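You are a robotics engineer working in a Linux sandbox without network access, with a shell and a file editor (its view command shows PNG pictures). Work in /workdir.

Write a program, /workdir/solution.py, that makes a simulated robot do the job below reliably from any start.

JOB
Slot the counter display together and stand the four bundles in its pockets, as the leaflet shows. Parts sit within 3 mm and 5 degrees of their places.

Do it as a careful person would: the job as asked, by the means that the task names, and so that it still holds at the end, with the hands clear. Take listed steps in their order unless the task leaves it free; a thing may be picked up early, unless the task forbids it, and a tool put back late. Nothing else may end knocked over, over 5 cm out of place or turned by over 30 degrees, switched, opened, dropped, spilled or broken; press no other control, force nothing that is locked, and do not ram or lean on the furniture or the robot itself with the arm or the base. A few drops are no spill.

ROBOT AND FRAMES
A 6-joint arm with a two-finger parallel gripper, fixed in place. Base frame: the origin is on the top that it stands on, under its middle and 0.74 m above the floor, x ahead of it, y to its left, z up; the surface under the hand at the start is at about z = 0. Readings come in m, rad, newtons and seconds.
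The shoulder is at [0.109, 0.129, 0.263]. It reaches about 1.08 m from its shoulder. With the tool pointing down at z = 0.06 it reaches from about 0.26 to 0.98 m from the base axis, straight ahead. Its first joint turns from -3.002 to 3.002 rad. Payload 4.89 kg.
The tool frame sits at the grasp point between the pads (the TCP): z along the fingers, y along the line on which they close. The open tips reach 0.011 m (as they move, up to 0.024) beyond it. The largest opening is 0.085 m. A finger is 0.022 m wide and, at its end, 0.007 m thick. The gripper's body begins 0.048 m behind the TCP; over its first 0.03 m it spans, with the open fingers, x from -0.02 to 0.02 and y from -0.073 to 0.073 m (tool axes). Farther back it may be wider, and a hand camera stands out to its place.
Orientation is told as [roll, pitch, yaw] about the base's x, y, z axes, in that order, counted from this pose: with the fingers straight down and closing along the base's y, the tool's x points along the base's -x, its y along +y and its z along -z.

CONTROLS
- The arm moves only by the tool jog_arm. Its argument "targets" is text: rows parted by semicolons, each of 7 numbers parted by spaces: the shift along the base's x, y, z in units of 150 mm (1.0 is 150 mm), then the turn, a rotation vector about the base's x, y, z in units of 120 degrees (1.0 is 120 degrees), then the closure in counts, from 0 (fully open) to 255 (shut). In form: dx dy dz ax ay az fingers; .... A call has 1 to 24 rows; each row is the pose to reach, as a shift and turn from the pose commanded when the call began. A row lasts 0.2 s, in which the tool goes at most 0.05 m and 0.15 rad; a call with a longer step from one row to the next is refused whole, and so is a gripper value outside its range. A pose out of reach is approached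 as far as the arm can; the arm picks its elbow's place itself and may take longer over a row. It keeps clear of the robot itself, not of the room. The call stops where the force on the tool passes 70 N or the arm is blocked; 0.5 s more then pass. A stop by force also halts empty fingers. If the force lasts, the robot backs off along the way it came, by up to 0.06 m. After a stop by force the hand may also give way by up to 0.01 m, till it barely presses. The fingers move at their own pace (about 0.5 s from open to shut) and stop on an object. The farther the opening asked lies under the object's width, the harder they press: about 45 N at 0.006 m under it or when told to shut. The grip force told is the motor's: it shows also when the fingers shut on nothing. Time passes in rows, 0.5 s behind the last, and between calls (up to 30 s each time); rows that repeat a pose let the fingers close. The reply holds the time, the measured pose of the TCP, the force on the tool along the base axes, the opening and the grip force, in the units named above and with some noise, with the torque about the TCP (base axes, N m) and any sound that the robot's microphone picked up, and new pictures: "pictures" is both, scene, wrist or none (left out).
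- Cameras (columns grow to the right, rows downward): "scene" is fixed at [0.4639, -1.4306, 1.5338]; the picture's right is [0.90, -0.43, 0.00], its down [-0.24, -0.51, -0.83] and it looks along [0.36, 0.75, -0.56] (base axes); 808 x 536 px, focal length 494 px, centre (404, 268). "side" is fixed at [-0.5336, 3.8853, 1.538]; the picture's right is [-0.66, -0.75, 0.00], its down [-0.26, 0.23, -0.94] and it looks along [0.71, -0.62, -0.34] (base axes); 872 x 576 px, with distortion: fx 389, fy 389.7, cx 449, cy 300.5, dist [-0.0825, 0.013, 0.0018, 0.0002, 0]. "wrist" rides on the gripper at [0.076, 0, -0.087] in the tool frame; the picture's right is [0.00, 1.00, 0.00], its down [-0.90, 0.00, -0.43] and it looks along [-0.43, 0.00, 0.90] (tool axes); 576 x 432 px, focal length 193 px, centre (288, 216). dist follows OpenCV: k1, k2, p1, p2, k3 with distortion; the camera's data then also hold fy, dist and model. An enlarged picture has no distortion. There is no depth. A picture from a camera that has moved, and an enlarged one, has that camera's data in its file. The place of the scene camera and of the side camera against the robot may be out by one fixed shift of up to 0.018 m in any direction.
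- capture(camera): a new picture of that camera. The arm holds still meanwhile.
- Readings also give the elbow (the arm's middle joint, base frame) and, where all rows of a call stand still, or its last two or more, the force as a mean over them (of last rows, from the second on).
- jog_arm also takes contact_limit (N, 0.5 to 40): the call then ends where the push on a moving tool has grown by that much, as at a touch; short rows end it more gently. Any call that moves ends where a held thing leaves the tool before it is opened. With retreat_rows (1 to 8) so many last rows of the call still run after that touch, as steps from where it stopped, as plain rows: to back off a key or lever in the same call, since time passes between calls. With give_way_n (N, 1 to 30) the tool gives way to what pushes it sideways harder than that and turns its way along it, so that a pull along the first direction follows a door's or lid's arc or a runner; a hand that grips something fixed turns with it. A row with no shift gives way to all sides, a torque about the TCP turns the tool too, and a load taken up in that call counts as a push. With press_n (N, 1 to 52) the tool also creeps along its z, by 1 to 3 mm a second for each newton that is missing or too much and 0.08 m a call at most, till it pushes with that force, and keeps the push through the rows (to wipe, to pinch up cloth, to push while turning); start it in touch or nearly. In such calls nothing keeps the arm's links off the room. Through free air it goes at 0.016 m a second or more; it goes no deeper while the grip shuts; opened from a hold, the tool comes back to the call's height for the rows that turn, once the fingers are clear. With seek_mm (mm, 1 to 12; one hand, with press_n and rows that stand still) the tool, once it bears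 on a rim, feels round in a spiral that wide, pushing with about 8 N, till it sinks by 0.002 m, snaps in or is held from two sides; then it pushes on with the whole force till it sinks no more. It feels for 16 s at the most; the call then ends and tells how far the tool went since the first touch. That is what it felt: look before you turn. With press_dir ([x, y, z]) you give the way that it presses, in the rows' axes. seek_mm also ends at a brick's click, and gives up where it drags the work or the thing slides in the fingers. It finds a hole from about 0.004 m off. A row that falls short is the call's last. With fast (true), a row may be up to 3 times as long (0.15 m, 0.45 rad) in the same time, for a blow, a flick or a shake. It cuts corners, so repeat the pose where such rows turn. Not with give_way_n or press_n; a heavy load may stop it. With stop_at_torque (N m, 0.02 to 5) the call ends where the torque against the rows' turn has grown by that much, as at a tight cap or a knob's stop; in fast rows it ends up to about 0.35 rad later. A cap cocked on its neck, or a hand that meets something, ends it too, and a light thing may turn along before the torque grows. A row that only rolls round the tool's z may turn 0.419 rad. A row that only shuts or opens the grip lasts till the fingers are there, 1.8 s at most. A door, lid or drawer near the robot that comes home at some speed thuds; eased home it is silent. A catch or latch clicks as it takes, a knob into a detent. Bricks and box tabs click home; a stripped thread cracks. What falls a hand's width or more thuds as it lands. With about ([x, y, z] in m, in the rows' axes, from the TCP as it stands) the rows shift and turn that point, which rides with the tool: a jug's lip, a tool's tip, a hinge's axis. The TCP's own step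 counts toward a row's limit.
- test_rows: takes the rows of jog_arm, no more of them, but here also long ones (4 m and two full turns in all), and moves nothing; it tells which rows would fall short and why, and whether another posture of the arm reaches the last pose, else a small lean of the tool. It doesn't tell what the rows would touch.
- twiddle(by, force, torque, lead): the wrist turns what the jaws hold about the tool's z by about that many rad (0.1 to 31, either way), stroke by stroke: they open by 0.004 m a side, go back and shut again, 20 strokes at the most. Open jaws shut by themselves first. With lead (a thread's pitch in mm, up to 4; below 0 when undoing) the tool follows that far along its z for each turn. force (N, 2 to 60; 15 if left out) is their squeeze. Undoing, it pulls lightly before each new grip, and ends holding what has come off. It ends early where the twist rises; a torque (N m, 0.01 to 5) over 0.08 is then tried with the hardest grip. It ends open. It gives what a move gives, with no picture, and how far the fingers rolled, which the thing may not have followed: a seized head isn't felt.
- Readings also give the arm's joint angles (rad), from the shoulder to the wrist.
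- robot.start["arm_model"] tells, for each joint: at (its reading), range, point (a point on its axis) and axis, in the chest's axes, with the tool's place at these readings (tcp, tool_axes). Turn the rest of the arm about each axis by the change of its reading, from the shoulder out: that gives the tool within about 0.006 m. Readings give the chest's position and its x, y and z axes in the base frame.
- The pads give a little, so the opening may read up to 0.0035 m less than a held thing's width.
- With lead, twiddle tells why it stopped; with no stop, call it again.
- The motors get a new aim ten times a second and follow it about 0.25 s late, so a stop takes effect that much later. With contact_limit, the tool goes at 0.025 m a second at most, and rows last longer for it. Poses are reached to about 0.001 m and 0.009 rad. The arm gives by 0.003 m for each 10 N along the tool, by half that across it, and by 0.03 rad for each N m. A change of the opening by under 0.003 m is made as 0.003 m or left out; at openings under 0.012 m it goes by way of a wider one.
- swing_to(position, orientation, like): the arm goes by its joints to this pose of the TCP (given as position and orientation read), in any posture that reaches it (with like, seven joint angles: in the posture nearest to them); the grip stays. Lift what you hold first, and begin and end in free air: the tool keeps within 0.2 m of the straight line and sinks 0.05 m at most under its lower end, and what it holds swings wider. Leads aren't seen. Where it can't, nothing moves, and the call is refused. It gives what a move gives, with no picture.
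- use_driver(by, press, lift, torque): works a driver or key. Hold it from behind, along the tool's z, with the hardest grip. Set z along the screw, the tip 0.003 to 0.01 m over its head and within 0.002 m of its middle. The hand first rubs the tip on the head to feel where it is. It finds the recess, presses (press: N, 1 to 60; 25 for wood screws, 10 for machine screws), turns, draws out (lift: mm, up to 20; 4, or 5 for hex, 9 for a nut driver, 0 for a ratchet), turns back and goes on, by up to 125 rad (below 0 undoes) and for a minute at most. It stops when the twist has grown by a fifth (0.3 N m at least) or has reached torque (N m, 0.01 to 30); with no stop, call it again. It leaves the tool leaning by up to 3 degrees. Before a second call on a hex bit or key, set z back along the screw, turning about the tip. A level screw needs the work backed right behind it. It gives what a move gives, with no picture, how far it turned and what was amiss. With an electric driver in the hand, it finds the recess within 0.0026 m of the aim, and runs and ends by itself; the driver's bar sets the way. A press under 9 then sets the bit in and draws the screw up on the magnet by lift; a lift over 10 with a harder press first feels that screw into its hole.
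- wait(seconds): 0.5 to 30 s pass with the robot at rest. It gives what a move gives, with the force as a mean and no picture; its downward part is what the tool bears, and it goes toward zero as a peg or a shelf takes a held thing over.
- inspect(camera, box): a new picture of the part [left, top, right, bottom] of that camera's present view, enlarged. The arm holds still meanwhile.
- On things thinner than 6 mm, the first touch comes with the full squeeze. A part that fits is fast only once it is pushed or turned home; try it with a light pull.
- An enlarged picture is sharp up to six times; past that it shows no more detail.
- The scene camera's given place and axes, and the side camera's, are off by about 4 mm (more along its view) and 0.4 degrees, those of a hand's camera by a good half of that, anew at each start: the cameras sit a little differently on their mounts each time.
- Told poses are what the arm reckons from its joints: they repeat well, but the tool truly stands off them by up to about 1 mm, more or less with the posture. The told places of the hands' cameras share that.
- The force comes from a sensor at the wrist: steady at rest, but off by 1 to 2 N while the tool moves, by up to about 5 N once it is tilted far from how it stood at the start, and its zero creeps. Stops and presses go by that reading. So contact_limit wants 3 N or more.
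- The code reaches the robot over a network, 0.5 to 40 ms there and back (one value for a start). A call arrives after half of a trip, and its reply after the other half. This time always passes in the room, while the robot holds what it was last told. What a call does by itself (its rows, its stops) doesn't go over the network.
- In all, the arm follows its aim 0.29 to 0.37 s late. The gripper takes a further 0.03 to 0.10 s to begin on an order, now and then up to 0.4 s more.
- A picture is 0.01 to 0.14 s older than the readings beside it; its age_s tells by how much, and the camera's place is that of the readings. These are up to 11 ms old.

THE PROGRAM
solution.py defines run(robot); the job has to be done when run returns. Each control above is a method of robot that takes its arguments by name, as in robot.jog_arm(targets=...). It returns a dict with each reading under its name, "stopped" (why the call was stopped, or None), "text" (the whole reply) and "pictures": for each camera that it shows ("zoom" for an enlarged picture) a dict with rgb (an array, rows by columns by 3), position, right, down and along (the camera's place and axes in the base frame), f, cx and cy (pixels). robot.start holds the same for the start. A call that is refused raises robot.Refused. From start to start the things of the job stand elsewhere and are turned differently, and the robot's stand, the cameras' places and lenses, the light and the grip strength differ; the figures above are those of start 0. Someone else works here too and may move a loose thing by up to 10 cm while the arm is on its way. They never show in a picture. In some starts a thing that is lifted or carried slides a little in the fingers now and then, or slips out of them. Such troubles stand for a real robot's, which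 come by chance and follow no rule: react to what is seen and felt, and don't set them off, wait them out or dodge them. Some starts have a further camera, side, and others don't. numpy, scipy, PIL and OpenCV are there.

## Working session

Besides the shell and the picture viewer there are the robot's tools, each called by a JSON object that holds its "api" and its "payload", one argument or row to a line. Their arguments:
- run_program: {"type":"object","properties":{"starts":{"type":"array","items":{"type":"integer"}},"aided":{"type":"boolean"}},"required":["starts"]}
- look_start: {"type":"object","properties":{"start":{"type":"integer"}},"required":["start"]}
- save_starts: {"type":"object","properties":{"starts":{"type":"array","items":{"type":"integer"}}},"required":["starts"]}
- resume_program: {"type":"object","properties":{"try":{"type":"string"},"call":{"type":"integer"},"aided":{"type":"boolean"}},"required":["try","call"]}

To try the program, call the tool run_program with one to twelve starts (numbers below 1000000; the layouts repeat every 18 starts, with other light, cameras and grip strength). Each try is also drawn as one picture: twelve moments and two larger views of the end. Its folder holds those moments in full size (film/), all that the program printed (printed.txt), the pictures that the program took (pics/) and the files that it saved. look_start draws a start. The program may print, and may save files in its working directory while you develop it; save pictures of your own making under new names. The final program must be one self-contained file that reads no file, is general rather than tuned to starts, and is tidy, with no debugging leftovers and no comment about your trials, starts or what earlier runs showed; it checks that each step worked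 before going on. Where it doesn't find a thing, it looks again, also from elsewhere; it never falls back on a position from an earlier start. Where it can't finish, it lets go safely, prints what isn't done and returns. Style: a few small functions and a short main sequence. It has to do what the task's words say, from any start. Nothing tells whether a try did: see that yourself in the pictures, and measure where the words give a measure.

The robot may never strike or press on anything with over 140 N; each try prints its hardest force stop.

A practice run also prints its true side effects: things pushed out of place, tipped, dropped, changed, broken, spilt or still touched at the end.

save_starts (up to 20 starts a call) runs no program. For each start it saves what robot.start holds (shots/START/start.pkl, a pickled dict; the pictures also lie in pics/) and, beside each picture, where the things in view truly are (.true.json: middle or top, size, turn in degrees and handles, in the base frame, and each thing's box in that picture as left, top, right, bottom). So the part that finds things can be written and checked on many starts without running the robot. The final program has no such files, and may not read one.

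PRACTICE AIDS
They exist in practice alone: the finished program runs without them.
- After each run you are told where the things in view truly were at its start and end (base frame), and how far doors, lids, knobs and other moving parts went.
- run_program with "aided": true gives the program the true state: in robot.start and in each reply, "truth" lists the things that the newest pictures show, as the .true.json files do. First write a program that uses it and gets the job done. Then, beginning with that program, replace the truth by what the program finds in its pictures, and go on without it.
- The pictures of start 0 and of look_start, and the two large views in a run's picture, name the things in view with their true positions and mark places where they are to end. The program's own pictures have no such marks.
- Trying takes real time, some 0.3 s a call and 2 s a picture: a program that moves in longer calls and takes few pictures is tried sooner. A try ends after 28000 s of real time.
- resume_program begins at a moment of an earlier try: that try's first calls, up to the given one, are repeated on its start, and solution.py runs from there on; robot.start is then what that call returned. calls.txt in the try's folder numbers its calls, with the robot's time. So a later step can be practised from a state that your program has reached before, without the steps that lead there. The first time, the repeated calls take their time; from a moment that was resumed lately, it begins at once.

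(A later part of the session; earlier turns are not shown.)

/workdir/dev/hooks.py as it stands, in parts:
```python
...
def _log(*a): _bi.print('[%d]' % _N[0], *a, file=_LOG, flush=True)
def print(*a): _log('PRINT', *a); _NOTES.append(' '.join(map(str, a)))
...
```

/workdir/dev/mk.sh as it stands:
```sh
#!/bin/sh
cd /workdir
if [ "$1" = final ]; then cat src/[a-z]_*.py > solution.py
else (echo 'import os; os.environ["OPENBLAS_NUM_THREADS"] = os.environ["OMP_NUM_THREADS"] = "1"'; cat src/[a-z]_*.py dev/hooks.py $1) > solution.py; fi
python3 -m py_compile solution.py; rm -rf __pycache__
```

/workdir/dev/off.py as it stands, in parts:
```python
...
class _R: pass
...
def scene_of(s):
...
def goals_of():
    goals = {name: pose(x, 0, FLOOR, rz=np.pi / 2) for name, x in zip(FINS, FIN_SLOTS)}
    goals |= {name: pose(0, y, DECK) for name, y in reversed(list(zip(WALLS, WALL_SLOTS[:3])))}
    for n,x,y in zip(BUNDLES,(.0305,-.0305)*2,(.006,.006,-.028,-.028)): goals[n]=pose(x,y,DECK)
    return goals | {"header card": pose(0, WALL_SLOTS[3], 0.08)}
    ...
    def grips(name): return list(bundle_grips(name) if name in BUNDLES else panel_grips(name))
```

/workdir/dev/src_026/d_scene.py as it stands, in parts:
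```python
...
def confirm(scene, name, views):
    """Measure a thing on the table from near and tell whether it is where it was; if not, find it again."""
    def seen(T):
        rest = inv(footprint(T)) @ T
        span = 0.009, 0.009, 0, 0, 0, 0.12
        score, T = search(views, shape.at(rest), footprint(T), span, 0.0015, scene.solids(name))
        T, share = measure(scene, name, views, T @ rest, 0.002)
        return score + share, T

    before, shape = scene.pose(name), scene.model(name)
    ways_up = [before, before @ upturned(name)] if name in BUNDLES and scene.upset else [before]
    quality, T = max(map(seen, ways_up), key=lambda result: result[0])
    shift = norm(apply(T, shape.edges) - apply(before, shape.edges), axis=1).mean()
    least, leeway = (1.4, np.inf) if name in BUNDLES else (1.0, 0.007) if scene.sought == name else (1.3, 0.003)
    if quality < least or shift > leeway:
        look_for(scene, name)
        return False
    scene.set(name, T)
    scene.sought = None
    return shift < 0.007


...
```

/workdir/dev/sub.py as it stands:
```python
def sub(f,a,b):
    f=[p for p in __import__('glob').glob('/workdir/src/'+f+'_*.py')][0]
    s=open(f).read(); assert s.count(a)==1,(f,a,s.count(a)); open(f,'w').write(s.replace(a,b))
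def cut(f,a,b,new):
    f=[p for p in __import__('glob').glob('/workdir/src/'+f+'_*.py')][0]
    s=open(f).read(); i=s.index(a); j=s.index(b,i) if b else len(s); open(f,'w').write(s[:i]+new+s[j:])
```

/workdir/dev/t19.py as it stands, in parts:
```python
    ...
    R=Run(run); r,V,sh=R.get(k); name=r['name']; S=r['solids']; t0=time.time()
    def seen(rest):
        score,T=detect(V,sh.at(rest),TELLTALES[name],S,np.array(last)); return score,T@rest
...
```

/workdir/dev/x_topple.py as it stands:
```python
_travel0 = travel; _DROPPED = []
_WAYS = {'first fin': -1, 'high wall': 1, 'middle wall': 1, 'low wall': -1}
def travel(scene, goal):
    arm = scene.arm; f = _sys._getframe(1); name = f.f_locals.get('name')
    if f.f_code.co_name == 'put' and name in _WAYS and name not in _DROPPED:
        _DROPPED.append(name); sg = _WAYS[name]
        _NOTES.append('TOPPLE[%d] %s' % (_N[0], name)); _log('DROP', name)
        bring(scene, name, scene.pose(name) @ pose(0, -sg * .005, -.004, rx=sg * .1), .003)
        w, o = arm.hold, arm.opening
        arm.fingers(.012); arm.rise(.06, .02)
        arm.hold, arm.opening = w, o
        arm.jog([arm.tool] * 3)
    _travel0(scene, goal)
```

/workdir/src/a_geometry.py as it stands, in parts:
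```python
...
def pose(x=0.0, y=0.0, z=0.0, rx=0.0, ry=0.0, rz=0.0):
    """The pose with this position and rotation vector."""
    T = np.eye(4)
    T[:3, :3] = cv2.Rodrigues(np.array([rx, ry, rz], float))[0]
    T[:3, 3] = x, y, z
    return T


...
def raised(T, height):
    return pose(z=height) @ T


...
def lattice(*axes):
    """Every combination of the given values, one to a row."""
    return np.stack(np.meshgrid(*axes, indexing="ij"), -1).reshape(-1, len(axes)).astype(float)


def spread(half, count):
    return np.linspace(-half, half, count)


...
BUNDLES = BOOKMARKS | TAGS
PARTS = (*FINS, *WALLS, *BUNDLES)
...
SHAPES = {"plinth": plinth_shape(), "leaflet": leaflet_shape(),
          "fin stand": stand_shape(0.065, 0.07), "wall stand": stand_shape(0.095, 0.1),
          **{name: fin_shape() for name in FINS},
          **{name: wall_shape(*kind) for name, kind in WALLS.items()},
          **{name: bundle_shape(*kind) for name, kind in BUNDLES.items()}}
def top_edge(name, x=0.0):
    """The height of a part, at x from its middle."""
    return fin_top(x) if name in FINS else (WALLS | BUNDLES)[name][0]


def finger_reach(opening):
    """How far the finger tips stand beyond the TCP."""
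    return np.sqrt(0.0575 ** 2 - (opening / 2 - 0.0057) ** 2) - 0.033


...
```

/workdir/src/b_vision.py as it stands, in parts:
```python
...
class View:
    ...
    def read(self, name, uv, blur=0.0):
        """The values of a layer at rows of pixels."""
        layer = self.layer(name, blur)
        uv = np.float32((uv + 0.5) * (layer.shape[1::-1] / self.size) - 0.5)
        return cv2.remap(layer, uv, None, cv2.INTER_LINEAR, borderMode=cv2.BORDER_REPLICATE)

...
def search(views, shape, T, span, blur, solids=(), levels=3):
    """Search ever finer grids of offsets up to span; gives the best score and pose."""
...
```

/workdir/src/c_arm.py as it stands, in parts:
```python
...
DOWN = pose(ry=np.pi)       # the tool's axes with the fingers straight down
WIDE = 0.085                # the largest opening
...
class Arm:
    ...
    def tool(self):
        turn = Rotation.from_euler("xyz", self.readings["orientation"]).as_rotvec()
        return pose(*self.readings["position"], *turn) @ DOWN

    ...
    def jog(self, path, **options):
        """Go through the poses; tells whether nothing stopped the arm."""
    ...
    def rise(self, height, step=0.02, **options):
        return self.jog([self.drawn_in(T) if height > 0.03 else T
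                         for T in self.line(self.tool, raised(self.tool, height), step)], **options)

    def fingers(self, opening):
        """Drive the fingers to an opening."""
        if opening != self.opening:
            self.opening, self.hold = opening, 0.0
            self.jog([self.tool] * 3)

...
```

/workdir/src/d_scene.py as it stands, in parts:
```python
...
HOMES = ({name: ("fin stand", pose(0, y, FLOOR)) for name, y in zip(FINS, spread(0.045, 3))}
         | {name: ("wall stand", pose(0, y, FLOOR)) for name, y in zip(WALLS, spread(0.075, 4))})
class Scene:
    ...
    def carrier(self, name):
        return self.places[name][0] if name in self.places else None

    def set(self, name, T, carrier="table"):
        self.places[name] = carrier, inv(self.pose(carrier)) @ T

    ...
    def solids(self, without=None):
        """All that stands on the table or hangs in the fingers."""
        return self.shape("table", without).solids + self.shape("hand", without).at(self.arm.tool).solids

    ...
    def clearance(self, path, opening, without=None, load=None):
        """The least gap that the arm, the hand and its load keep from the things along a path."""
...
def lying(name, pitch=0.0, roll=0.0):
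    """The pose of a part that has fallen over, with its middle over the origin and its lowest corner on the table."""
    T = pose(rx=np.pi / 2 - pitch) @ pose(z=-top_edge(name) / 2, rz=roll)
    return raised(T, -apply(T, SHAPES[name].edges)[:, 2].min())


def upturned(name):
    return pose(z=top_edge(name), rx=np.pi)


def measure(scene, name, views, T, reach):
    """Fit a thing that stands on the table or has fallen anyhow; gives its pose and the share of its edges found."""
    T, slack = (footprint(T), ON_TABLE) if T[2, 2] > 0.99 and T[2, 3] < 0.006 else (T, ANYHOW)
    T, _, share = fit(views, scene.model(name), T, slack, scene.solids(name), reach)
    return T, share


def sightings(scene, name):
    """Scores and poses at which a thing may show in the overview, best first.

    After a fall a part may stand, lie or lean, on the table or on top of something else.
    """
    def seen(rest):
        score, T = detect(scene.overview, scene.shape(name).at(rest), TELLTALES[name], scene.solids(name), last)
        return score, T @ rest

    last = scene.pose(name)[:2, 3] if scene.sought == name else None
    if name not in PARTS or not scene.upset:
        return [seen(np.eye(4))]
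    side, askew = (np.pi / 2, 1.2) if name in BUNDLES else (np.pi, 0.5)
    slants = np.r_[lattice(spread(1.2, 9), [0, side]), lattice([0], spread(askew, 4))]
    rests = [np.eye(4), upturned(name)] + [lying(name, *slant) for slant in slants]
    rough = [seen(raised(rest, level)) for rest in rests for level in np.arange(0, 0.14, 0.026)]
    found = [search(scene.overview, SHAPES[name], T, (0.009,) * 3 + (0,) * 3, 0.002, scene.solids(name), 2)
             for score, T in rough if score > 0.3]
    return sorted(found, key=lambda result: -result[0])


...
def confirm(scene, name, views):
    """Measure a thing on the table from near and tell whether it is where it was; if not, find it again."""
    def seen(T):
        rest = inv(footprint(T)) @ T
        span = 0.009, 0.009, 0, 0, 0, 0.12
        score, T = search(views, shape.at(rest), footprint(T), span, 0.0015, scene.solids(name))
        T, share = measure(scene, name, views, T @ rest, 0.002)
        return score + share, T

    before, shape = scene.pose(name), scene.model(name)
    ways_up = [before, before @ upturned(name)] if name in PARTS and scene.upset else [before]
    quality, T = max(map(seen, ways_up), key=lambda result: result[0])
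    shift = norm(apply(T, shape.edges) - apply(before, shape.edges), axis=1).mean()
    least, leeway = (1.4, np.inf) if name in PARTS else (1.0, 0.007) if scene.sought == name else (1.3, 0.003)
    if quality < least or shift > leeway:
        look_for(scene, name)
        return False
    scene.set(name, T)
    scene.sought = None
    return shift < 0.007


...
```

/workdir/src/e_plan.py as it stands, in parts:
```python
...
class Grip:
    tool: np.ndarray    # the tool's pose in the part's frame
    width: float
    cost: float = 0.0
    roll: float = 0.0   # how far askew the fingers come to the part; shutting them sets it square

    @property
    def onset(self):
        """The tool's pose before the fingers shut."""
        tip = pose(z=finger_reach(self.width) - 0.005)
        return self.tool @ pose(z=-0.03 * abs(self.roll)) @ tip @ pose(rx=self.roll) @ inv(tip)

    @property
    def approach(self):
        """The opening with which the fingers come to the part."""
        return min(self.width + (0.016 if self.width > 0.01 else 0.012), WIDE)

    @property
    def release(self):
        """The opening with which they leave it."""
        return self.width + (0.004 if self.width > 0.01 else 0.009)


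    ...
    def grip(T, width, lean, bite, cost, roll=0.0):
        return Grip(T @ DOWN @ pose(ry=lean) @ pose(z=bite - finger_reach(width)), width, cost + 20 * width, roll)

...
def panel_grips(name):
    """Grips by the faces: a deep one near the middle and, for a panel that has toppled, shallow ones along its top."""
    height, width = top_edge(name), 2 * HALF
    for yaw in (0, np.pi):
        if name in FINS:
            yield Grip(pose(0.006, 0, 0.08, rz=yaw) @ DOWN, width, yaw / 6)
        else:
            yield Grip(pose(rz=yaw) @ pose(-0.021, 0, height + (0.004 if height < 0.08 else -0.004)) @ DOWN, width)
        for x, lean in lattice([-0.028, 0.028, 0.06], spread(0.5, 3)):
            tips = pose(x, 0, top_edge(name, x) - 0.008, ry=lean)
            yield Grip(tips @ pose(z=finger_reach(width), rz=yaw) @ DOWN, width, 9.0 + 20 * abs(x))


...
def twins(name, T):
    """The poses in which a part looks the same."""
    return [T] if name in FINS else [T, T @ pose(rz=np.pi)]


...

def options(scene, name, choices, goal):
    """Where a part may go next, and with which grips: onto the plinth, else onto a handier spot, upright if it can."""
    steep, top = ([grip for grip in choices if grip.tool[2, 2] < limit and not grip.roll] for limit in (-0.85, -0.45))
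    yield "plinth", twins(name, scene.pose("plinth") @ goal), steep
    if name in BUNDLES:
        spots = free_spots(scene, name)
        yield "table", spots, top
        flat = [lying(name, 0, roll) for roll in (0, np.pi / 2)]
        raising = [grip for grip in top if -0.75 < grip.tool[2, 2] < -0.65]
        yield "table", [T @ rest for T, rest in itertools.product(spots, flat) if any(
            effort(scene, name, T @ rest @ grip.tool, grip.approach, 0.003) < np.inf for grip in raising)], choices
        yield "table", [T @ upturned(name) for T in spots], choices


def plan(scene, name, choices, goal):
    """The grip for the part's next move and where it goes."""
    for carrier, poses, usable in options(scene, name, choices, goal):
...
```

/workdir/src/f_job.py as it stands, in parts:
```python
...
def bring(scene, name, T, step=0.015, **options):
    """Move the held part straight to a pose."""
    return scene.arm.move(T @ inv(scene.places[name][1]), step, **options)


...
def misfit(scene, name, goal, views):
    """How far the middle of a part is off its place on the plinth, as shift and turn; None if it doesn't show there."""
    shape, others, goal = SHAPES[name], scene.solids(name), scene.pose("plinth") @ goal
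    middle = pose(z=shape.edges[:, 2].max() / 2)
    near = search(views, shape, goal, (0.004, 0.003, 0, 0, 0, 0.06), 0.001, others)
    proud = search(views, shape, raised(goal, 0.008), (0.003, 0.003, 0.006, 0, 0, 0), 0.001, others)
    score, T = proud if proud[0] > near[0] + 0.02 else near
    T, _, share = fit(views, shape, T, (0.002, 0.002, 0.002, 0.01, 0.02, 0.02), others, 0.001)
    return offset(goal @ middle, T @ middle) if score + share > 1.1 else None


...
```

View /workdir/v/a.png

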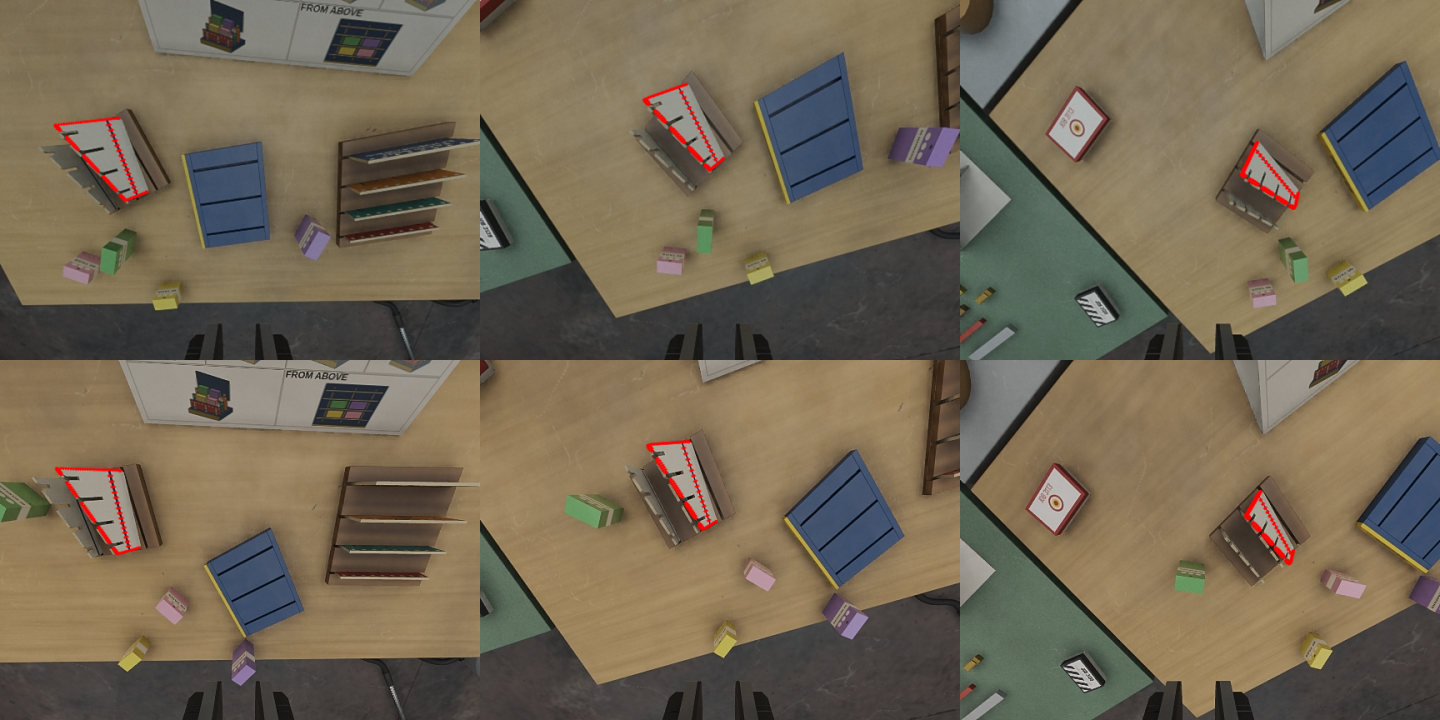

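```bash
cd /workdir && python3 - <<'E'
exec(open('dev/sub.py').read())
sub('d','''def measure(scene, name, views, T, reach):''','''def fallen_poses(name):
    """How a part may stand, lie or lean after a fall, on the table or on top of something else."""
    if name in BUNDLES:
        slants = np.r_[lattice(spread(1.2, 9), [0, np.pi / 2]), lattice([0], spread(1.2, 4))]
        rests = [np.eye(4), upturned(name)] + [lying(name, *slant) for slant in slants]
    else:
        rests = [pose(ry=-0.17), pose(ry=0.17)] + [lying(name, pitch) for pitch in np.linspace(0, np.pi, 17)]
    return [raised(rest, level) for rest in rests for level in np.arange(0, 0.14 if name in BUNDLES else 0.03, 0.026)]


def measure(scene, name, views, T, reach):''')
cut('d','    """Scores and poses at which a thing may show','    def seen(rest)','''    """Scores and poses at which a thing may show in the overview, best first."""
''')
cut('d','    side, askew =','    return sorted(found','''    found = [search(scene.overview, SHAPES[name], T, (0.009,) * 3 + (0,) * 3, 0.002, scene.solids(name), 2)
             for score, T in map(seen, fallen_poses(name)) if score > 0.3]
''')
sub('d','if name in PARTS and scene.upset else','if name in BUNDLES and scene.upset else')
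cut('e','    tool: np.ndarray    #','    @property','''    tool: np.ndarray        # the tool's pose in the part's frame
    width: float
    cost: float = 0.0
    roll: float = 0.0       # how far askew the fingers come to the part; shutting them sets it square
    shallow: bool = False   # whether it only serves to right the part

''')
sub('e','''(0.016 if self.width > 0.01 else 0.012), WIDE)''','''(0.016 if self.width > 0.01 else 0.008 if self.shallow else 0.012), WIDE)''')
sub('e','''width, 9.0 + 20 * abs(x))''','''width, 20 * abs(x), shallow=True)''')
cut('e','def options(','    if name in BUNDLES:\n        spots','''def options(scene, name, choices, goal):
    """Where a part may go next, and with which grips: onto the plinth, else to a handier place, upright if it can."""
    sure = [grip for grip in choices if not (grip.roll or grip.shallow)]
    steep, top = ([grip for grip in sure if grip.tool[2, 2] < limit] for limit in (-0.85, -0.45))
    yield "plinth", twins(name, scene.pose("plinth") @ goal), steep
''')
sub('e','''        yield "table", [T @ upturned(name) for T in spots], choices
''','''        yield "table", [T @ upturned(name) for T in spots], choices
    else:
        stand, slot = HOMES[name]
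        yield stand, twins(name, scene.pose(stand) @ slot), choices
''')
sub('f','if score + share > 1.1 else None','if score + share > (1.1 if name in BUNDLES else 1.3) else None')
E
cat > dev/t20.py <<'E'
import sys; sys.argv=['x']
exec(open('dev/off.py').read())
bare_table=lambda *a: 1.0
for s,p,e in ((2,(.2968,-.520,.027),(-28,0,146)),(6,(.294,-.516,.027),(-24,0,137))):
    sc=scene_of(s); name='first fin'; T=pose(*p,*Rotation.from_euler('xyz',e,degrees=True).as_rotvec()); sc.set(name,T)
    for x in (-.06,-.028,.028,.06):
        out=[]
        for lean in (-1,-.5,0,.5,1):
            W=T@pose(x,0,top_edge(name,x)-.008,ry=lean)@pose(z=finger_reach(.004))@DOWN
            way=[W,raised(W,.03),raised(W,.07),W@pose(z=-.045),W@pose(z=-.09)]
            out.append('%.1f'%(1000*sc.clearance(way,.012,name)))
        print(s,x,out)
    try: g,pl=plan(sc,name,grips(name),goals_of()[name]); print(g.tool[:3,3],pl[0])
    except Trouble as e: print(e)
E
python3 dev/t20.py; python3 dev/t16.py 0 2 4 6 | grep -v "tilt 9\|tilt 89\|tilt 32" | cut -c1-70 | paste - - 
```

```text
2 -0.06 ['-40.7', '-0.8', '-1.9', '-9.6', '-24.7']
2 -0.028 ['-36.7', '-0.0', '-1.8', '-4.6', '-12.9']
2 0.028 ['-25.8', '0.7', '-1.6', '-0.4', '-1.6']
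2 0.06 ['-1.2', '0.8', '2.3', '2.8', '4.4']
[0.06  0.    0.134] fin stand
6 -0.06 ['-39.2', '-1.7', '-1.7', '-8.8', '-24.9']
6 -0.028 ['-30.3', '-2.3', '-3.0', '-3.2', '-13.4']
6 0.028 ['-0.4', '-1.4', '-1.4', '0.0', '-1.6']
6 0.06 ['-1.2', '0.5', '1.7', '3.0', '4.1']
there is no way to grip the first fin
0 first fin -1 tilt 22 z 26 4:36>29f 4:0>0p 0s	0 second fin -1 tilt 22 z 26 NONE 0s
0 third fin -1 tilt 36 z 27 NONE 0s	0 high wall 1 tilt 41 z 27 4:41>0w 4:0>0p 0s
0 middle wall 1 tilt 53 z 27 NONE 0s	2 first fin -1 tilt 22 z 26 4:36>29f 4:0>0p 0s
2 second fin -1 tilt 22 z 26 4:36>29f 4:0>0p 0s	2 high wall 1 tilt 41 z 27 NONE 0s
2 middle wall 1 tilt 53 z 27 NONE 0s	4 first fin -1 tilt 22 z 26 4:36>29f 4:0>0p 0s
4 second fin -1 tilt 22 z 26 4:36>29f 4:0>0p 0s	4 high wall 1 tilt 41 z 27 NONE 0s
4 middle wall 1 tilt 53 z 27 NONE 0s	6 first fin -1 tilt 22 z 26 4:36>29f 4:0>0p 0s
6 second fin -1 tilt 22 z 26 4:36>29f 4:0>0p 0s	6 third fin -1 tilt 40 z 27 4:40>0f 4:0>0p 0s
6 high wall 1 tilt 41 z 27 4:41>0w 4:0>0p 0s	6 middle wall 1 tilt 53 z 27 NONE 0s
6 header card -1 tilt 67 z 27 NONE 0s	
```

```bash
cd /workdir && python3 - <<'E'
exec(open('dev/sub.py').read())
sub('e','''    else:
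        stand, slot = HOMES[name]''','''    elif scene.carrier(name) == "table":
        stand, slot = HOMES[name]''')
sub('e','spread(0.5, 3)):','spread(0.5, 5)):')
E
python3 dev/t20.py | grep -v "\['"; dev/mk.sh dev/x_topple.py
```

```text
[0.06  0.    0.134] fin stand
[0.066 0.    0.134] fin stand
```

{"api": "run_program", "payload": {
  "starts": [2,22,24],
  "aided": true
}}

```text
start 2: the program ran to its end; ended at 729 s after 447 calls; force stops 0; side effects: none; picture: runs/028_start2/film.png
truly, at the start (base frame, m): display plinth middle [0.47, -0.455, 0.014], turned -38.0 degrees; side fin middle [0.264, -0.597, 0.069], turned 159.0 degrees; side fin middle [0.28, -0.555, 0.069], turned 159.0 degrees; side fin middle [0.297, -0.514, 0.069], turned 159.0 degrees; low wall middle [0.745, -0.271, 0.035], turned 53.0 degrees; middle wall middle [0.705, -0.241, 0.044], turned 53.0 degrees; high wall middle [0.664, -0.211, 0.053], turned 53.0 degrees; header card middle [0.624, -0.181, 0.065], turned 53.0 degrees; gift tag bundle middle [0.511, -0.706, 0.04], turned -130.0 degrees; gift tag bundle middle [0.337, -0.775, 0.04], turned -160.0 degrees; bookmark bundle middle [0.372, -0.677, 0.058], turned 114.0 degrees; bookmark bundle middle [0.628, -0.386, 0.058], turned 112.0 degrees; display leaflet middle [0.332, -0.166, 0.133], turned 40.0 degrees; panel stand middle [0.684, -0.226, 0.013], turned 53.0 degrees
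truly, at the end (base frame, m): display plinth middle [0.47, -0.455, 0.014], turned -38.0 degrees; side fin middle [0.52, -0.491, 0.069], turned 52.0 degrees; side fin middle [0.472, -0.453, 0.069], turned 52.0 degrees; side fin middle [0.424, -0.416, 0.069], turned 52.0 degrees; low wall middle [0.746, -0.271, 0.035], turned 53.0 degrees; middle wall middle [0.732, -0.262, 0.049], turned 53.0 degrees; high wall middle [0.486, -0.435, 0.071], turned -38.0 degrees; header card middle [0.624, -0.182, 0.065], turned 53.0 degrees; gift tag bundle middle [0.511, -0.706, 0.04], turned -130.0 degrees; gift tag bundle middle [0.337, -0.775, 0.04], turned -160.0 degrees; bookmark bundle middle [0.372, -0.677, 0.058], turned 114.0 degrees; bookmark bundle middle [0.628, -0.386, 0.058], turned 112.0 degrees
755s cpu 166; plan RLRL; TOPPLE[55] first fin; T[59] the part slipped out of the fingers; F[84] fin stand; T[84] the fin stand had to be looked for again; T[89] the first fin does not show in the fin stand; F[99] first fin; TOPPLE[276] high wall; T[280] the part slipped out of the fingers; T[286] the high wall does not show in the wall stand; F[296] high wall; TOPPLE[374] middle wall; T[378] the part slipped out of the fingers; T[430] not found: wall stand; T[435] the middle wall does not show in the wall stand; F[446] middle wall; T[446] there is no way to grip the middle wall; Stopped: there is no way to grip the middle wall.; Not in place: low wall, middle wall, header card, purple bookmarks, green bookmarks, pink tags, yellow tags

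start 22: the program ran to its end; ended at 646 s after 325 calls; force stops 0; side effects: none; picture: runs/028_start22/film.png
truly, at the start (base frame, m): display plinth middle [0.519, -0.471, 0.014], turned -69.0 degrees; side fin middle [0.288, -0.6, 0.069], turned 138.0 degrees; side fin middle [0.318, -0.567, 0.069], turned 138.0 degrees; side fin middle [0.348, -0.533, 0.069], turned 138.0 degrees; low wall middle [0.734, -0.35, 0.035], turned 17.0 degrees; middle wall middle [0.719, -0.302, 0.044], turned 17.0 degrees; high wall middle [0.705, -0.254, 0.053], turned 17.0 degrees; header card middle [0.69, -0.206, 0.065], turned 17.0 degrees; gift tag bundle middle [0.649, -0.57, 0.04], turned -178.0 degrees; gift tag bundle middle [0.501, -0.792, 0.04], turned 118.0 degrees; bookmark bundle middle [0.427, -0.744, 0.058], turned 13.0 degrees; bookmark bundle middle [0.608, -0.645, 0.058], turned 35.0 degrees; display leaflet middle [0.259, -0.309, 0.133], turned 49.0 degrees; panel stand middle [0.712, -0.278, 0.013], turned 17.0 degrees; panel stand middle [0.318, -0.567, 0.013], turned 138.0 degrees
truly, at the end (base frame, m): display plinth middle [0.519, -0.471, 0.014], turned -69.0 degrees; side fin middle [0.544, -0.528, 0.069], turned 21.0 degrees; side fin middle [0.522, -0.47, 0.069], turned 21.0 degrees; side fin middle [0.5, -0.414, 0.069], turned 21.0 degrees; low wall middle [0.734, -0.35, 0.035], turned 17.0 degrees; middle wall middle [0.72, -0.303, 0.044], turned 17.0 degrees; high wall middle [0.714, -0.285, 0.06], turned 17.0 degrees; header card middle [0.69, -0.206, 0.065], turned 17.0 degrees; gift tag bundle middle [0.649, -0.57, 0.04], turned -178.0 degrees; gift tag bundle middle [0.501, -0.792, 0.04], turned 118.0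 degrees; bookmark bundle middle [0.427, -0.744, 0.058], turned 13.0 degrees; bookmark bundle middle [0.608, -0.645, 0.058], turned 35.0 degrees
857s cpu 362; plan RLRL; TOPPLE[51] first fin; T[55] the part slipped out of the fingers; F[80] fin stand; T[80] the fin stand had to be looked for again; T[85] the first fin does not show in the fin stand; F[95] first fin; TOPPLE[267] high wall; T[271] the part slipped out of the fingers; T[280] the high wall does not show in the wall stand; T[324] not found: high wall; Stopped: not found: high wall.; Not in place: low wall, middle wall, high wall, header card, purple bookmarks, green bookmarks, pink tags, yellow tags

start 24: the program ran to its end; ended at 809 s after 475 calls; force stops 0; side effects: none; picture: runs/028_start24/film.png
truly, at the start (base frame, m): display plinth middle [0.555, -0.46, 0.014], turned -19.0 degrees; side fin middle [0.243, -0.584, 0.069], turned 143.0 degrees; side fin middle [0.27, -0.548, 0.069], turned 143.0 degrees; side fin middle [0.297, -0.512, 0.069], turned 143.0 degrees; low wall middle [0.707, -0.267, 0.035], turned 44.0 degrees; middle wall middle [0.672, -0.231, 0.044], turned 44.0 degrees; high wall middle [0.638, -0.195, 0.053], turned 44.0 degrees; header card middle [0.603, -0.159, 0.065], turned 44.0 degrees; gift tag bundle middle [0.459, -0.757, 0.04], turned -97.0 degrees; gift tag bundle middle [0.452, -0.602, 0.04], turned 177.0 degrees; bookmark bundle middle [0.151, -0.633, 0.058], turned 1.0 degrees; bookmark bundle middle [0.647, -0.591, 0.058], turned -85.0 degrees; display leaflet middle [0.327, -0.189, 0.133], turned 42.0 degrees; panel stand middle [0.655, -0.213, 0.013], turned 44.0 degrees; card box middle [0.601, 0.149, 0.018], turned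 40.0 degrees
truly, at the end (base frame, m): display plinth middle [0.555, -0.46, 0.014], turned -19.0 degrees; side fin middle [0.613, -0.476, 0.069], turned 71.0 degrees; side fin middle [0.555, -0.457, 0.069], turned 71.0 degrees; side fin middle [0.498, -0.437, 0.069], turned 71.0 degrees; low wall middle [0.708, -0.268, 0.035], turned 44.0 degrees; middle wall middle [0.694, -0.256, 0.049], turned 44.0 degrees; high wall middle [0.563, -0.435, 0.071], turned 161.0 degrees; header card middle [0.603, -0.159, 0.065], turned 44.0 degrees; gift tag bundle middle [0.459, -0.757, 0.04], turned -97.0 degrees; gift tag bundle middle [0.452, -0.602, 0.04], turned 177.0 degrees; bookmark bundle middle [0.151, -0.633, 0.058], turned 1.0 degrees; bookmark bundle middle [0.647, -0.591, 0.058], turned -85.0 degrees
1036s cpu 398; plan RLRL; TOPPLE[55] first fin; T[59] the part slipped out of the fingers; F[84] fin stand; T[84] the fin stand had to be looked for again; T[89] the first fin does not show in the fin stand; F[99] first fin; TOPPLE[256] high wall; T[260] the part slipped out of the fingers; T[269] the high wall does not show in the wall stand; F[279] high wall; TOPPLE[354] middle wall; T[358] the part slipped out of the fingers; T[407] not found: wall stand; T[459] not found: wall stand; T[464] the middle wall does not show in the wall stand; F[474] middle wall; T[474] there is no way to grip the middle wall; Stopped: there is no way to grip the middle wall.; Not in place: low wall, middle wall, header card, purple bookmarks, green bookmarks, pink tags, yellow tags
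```

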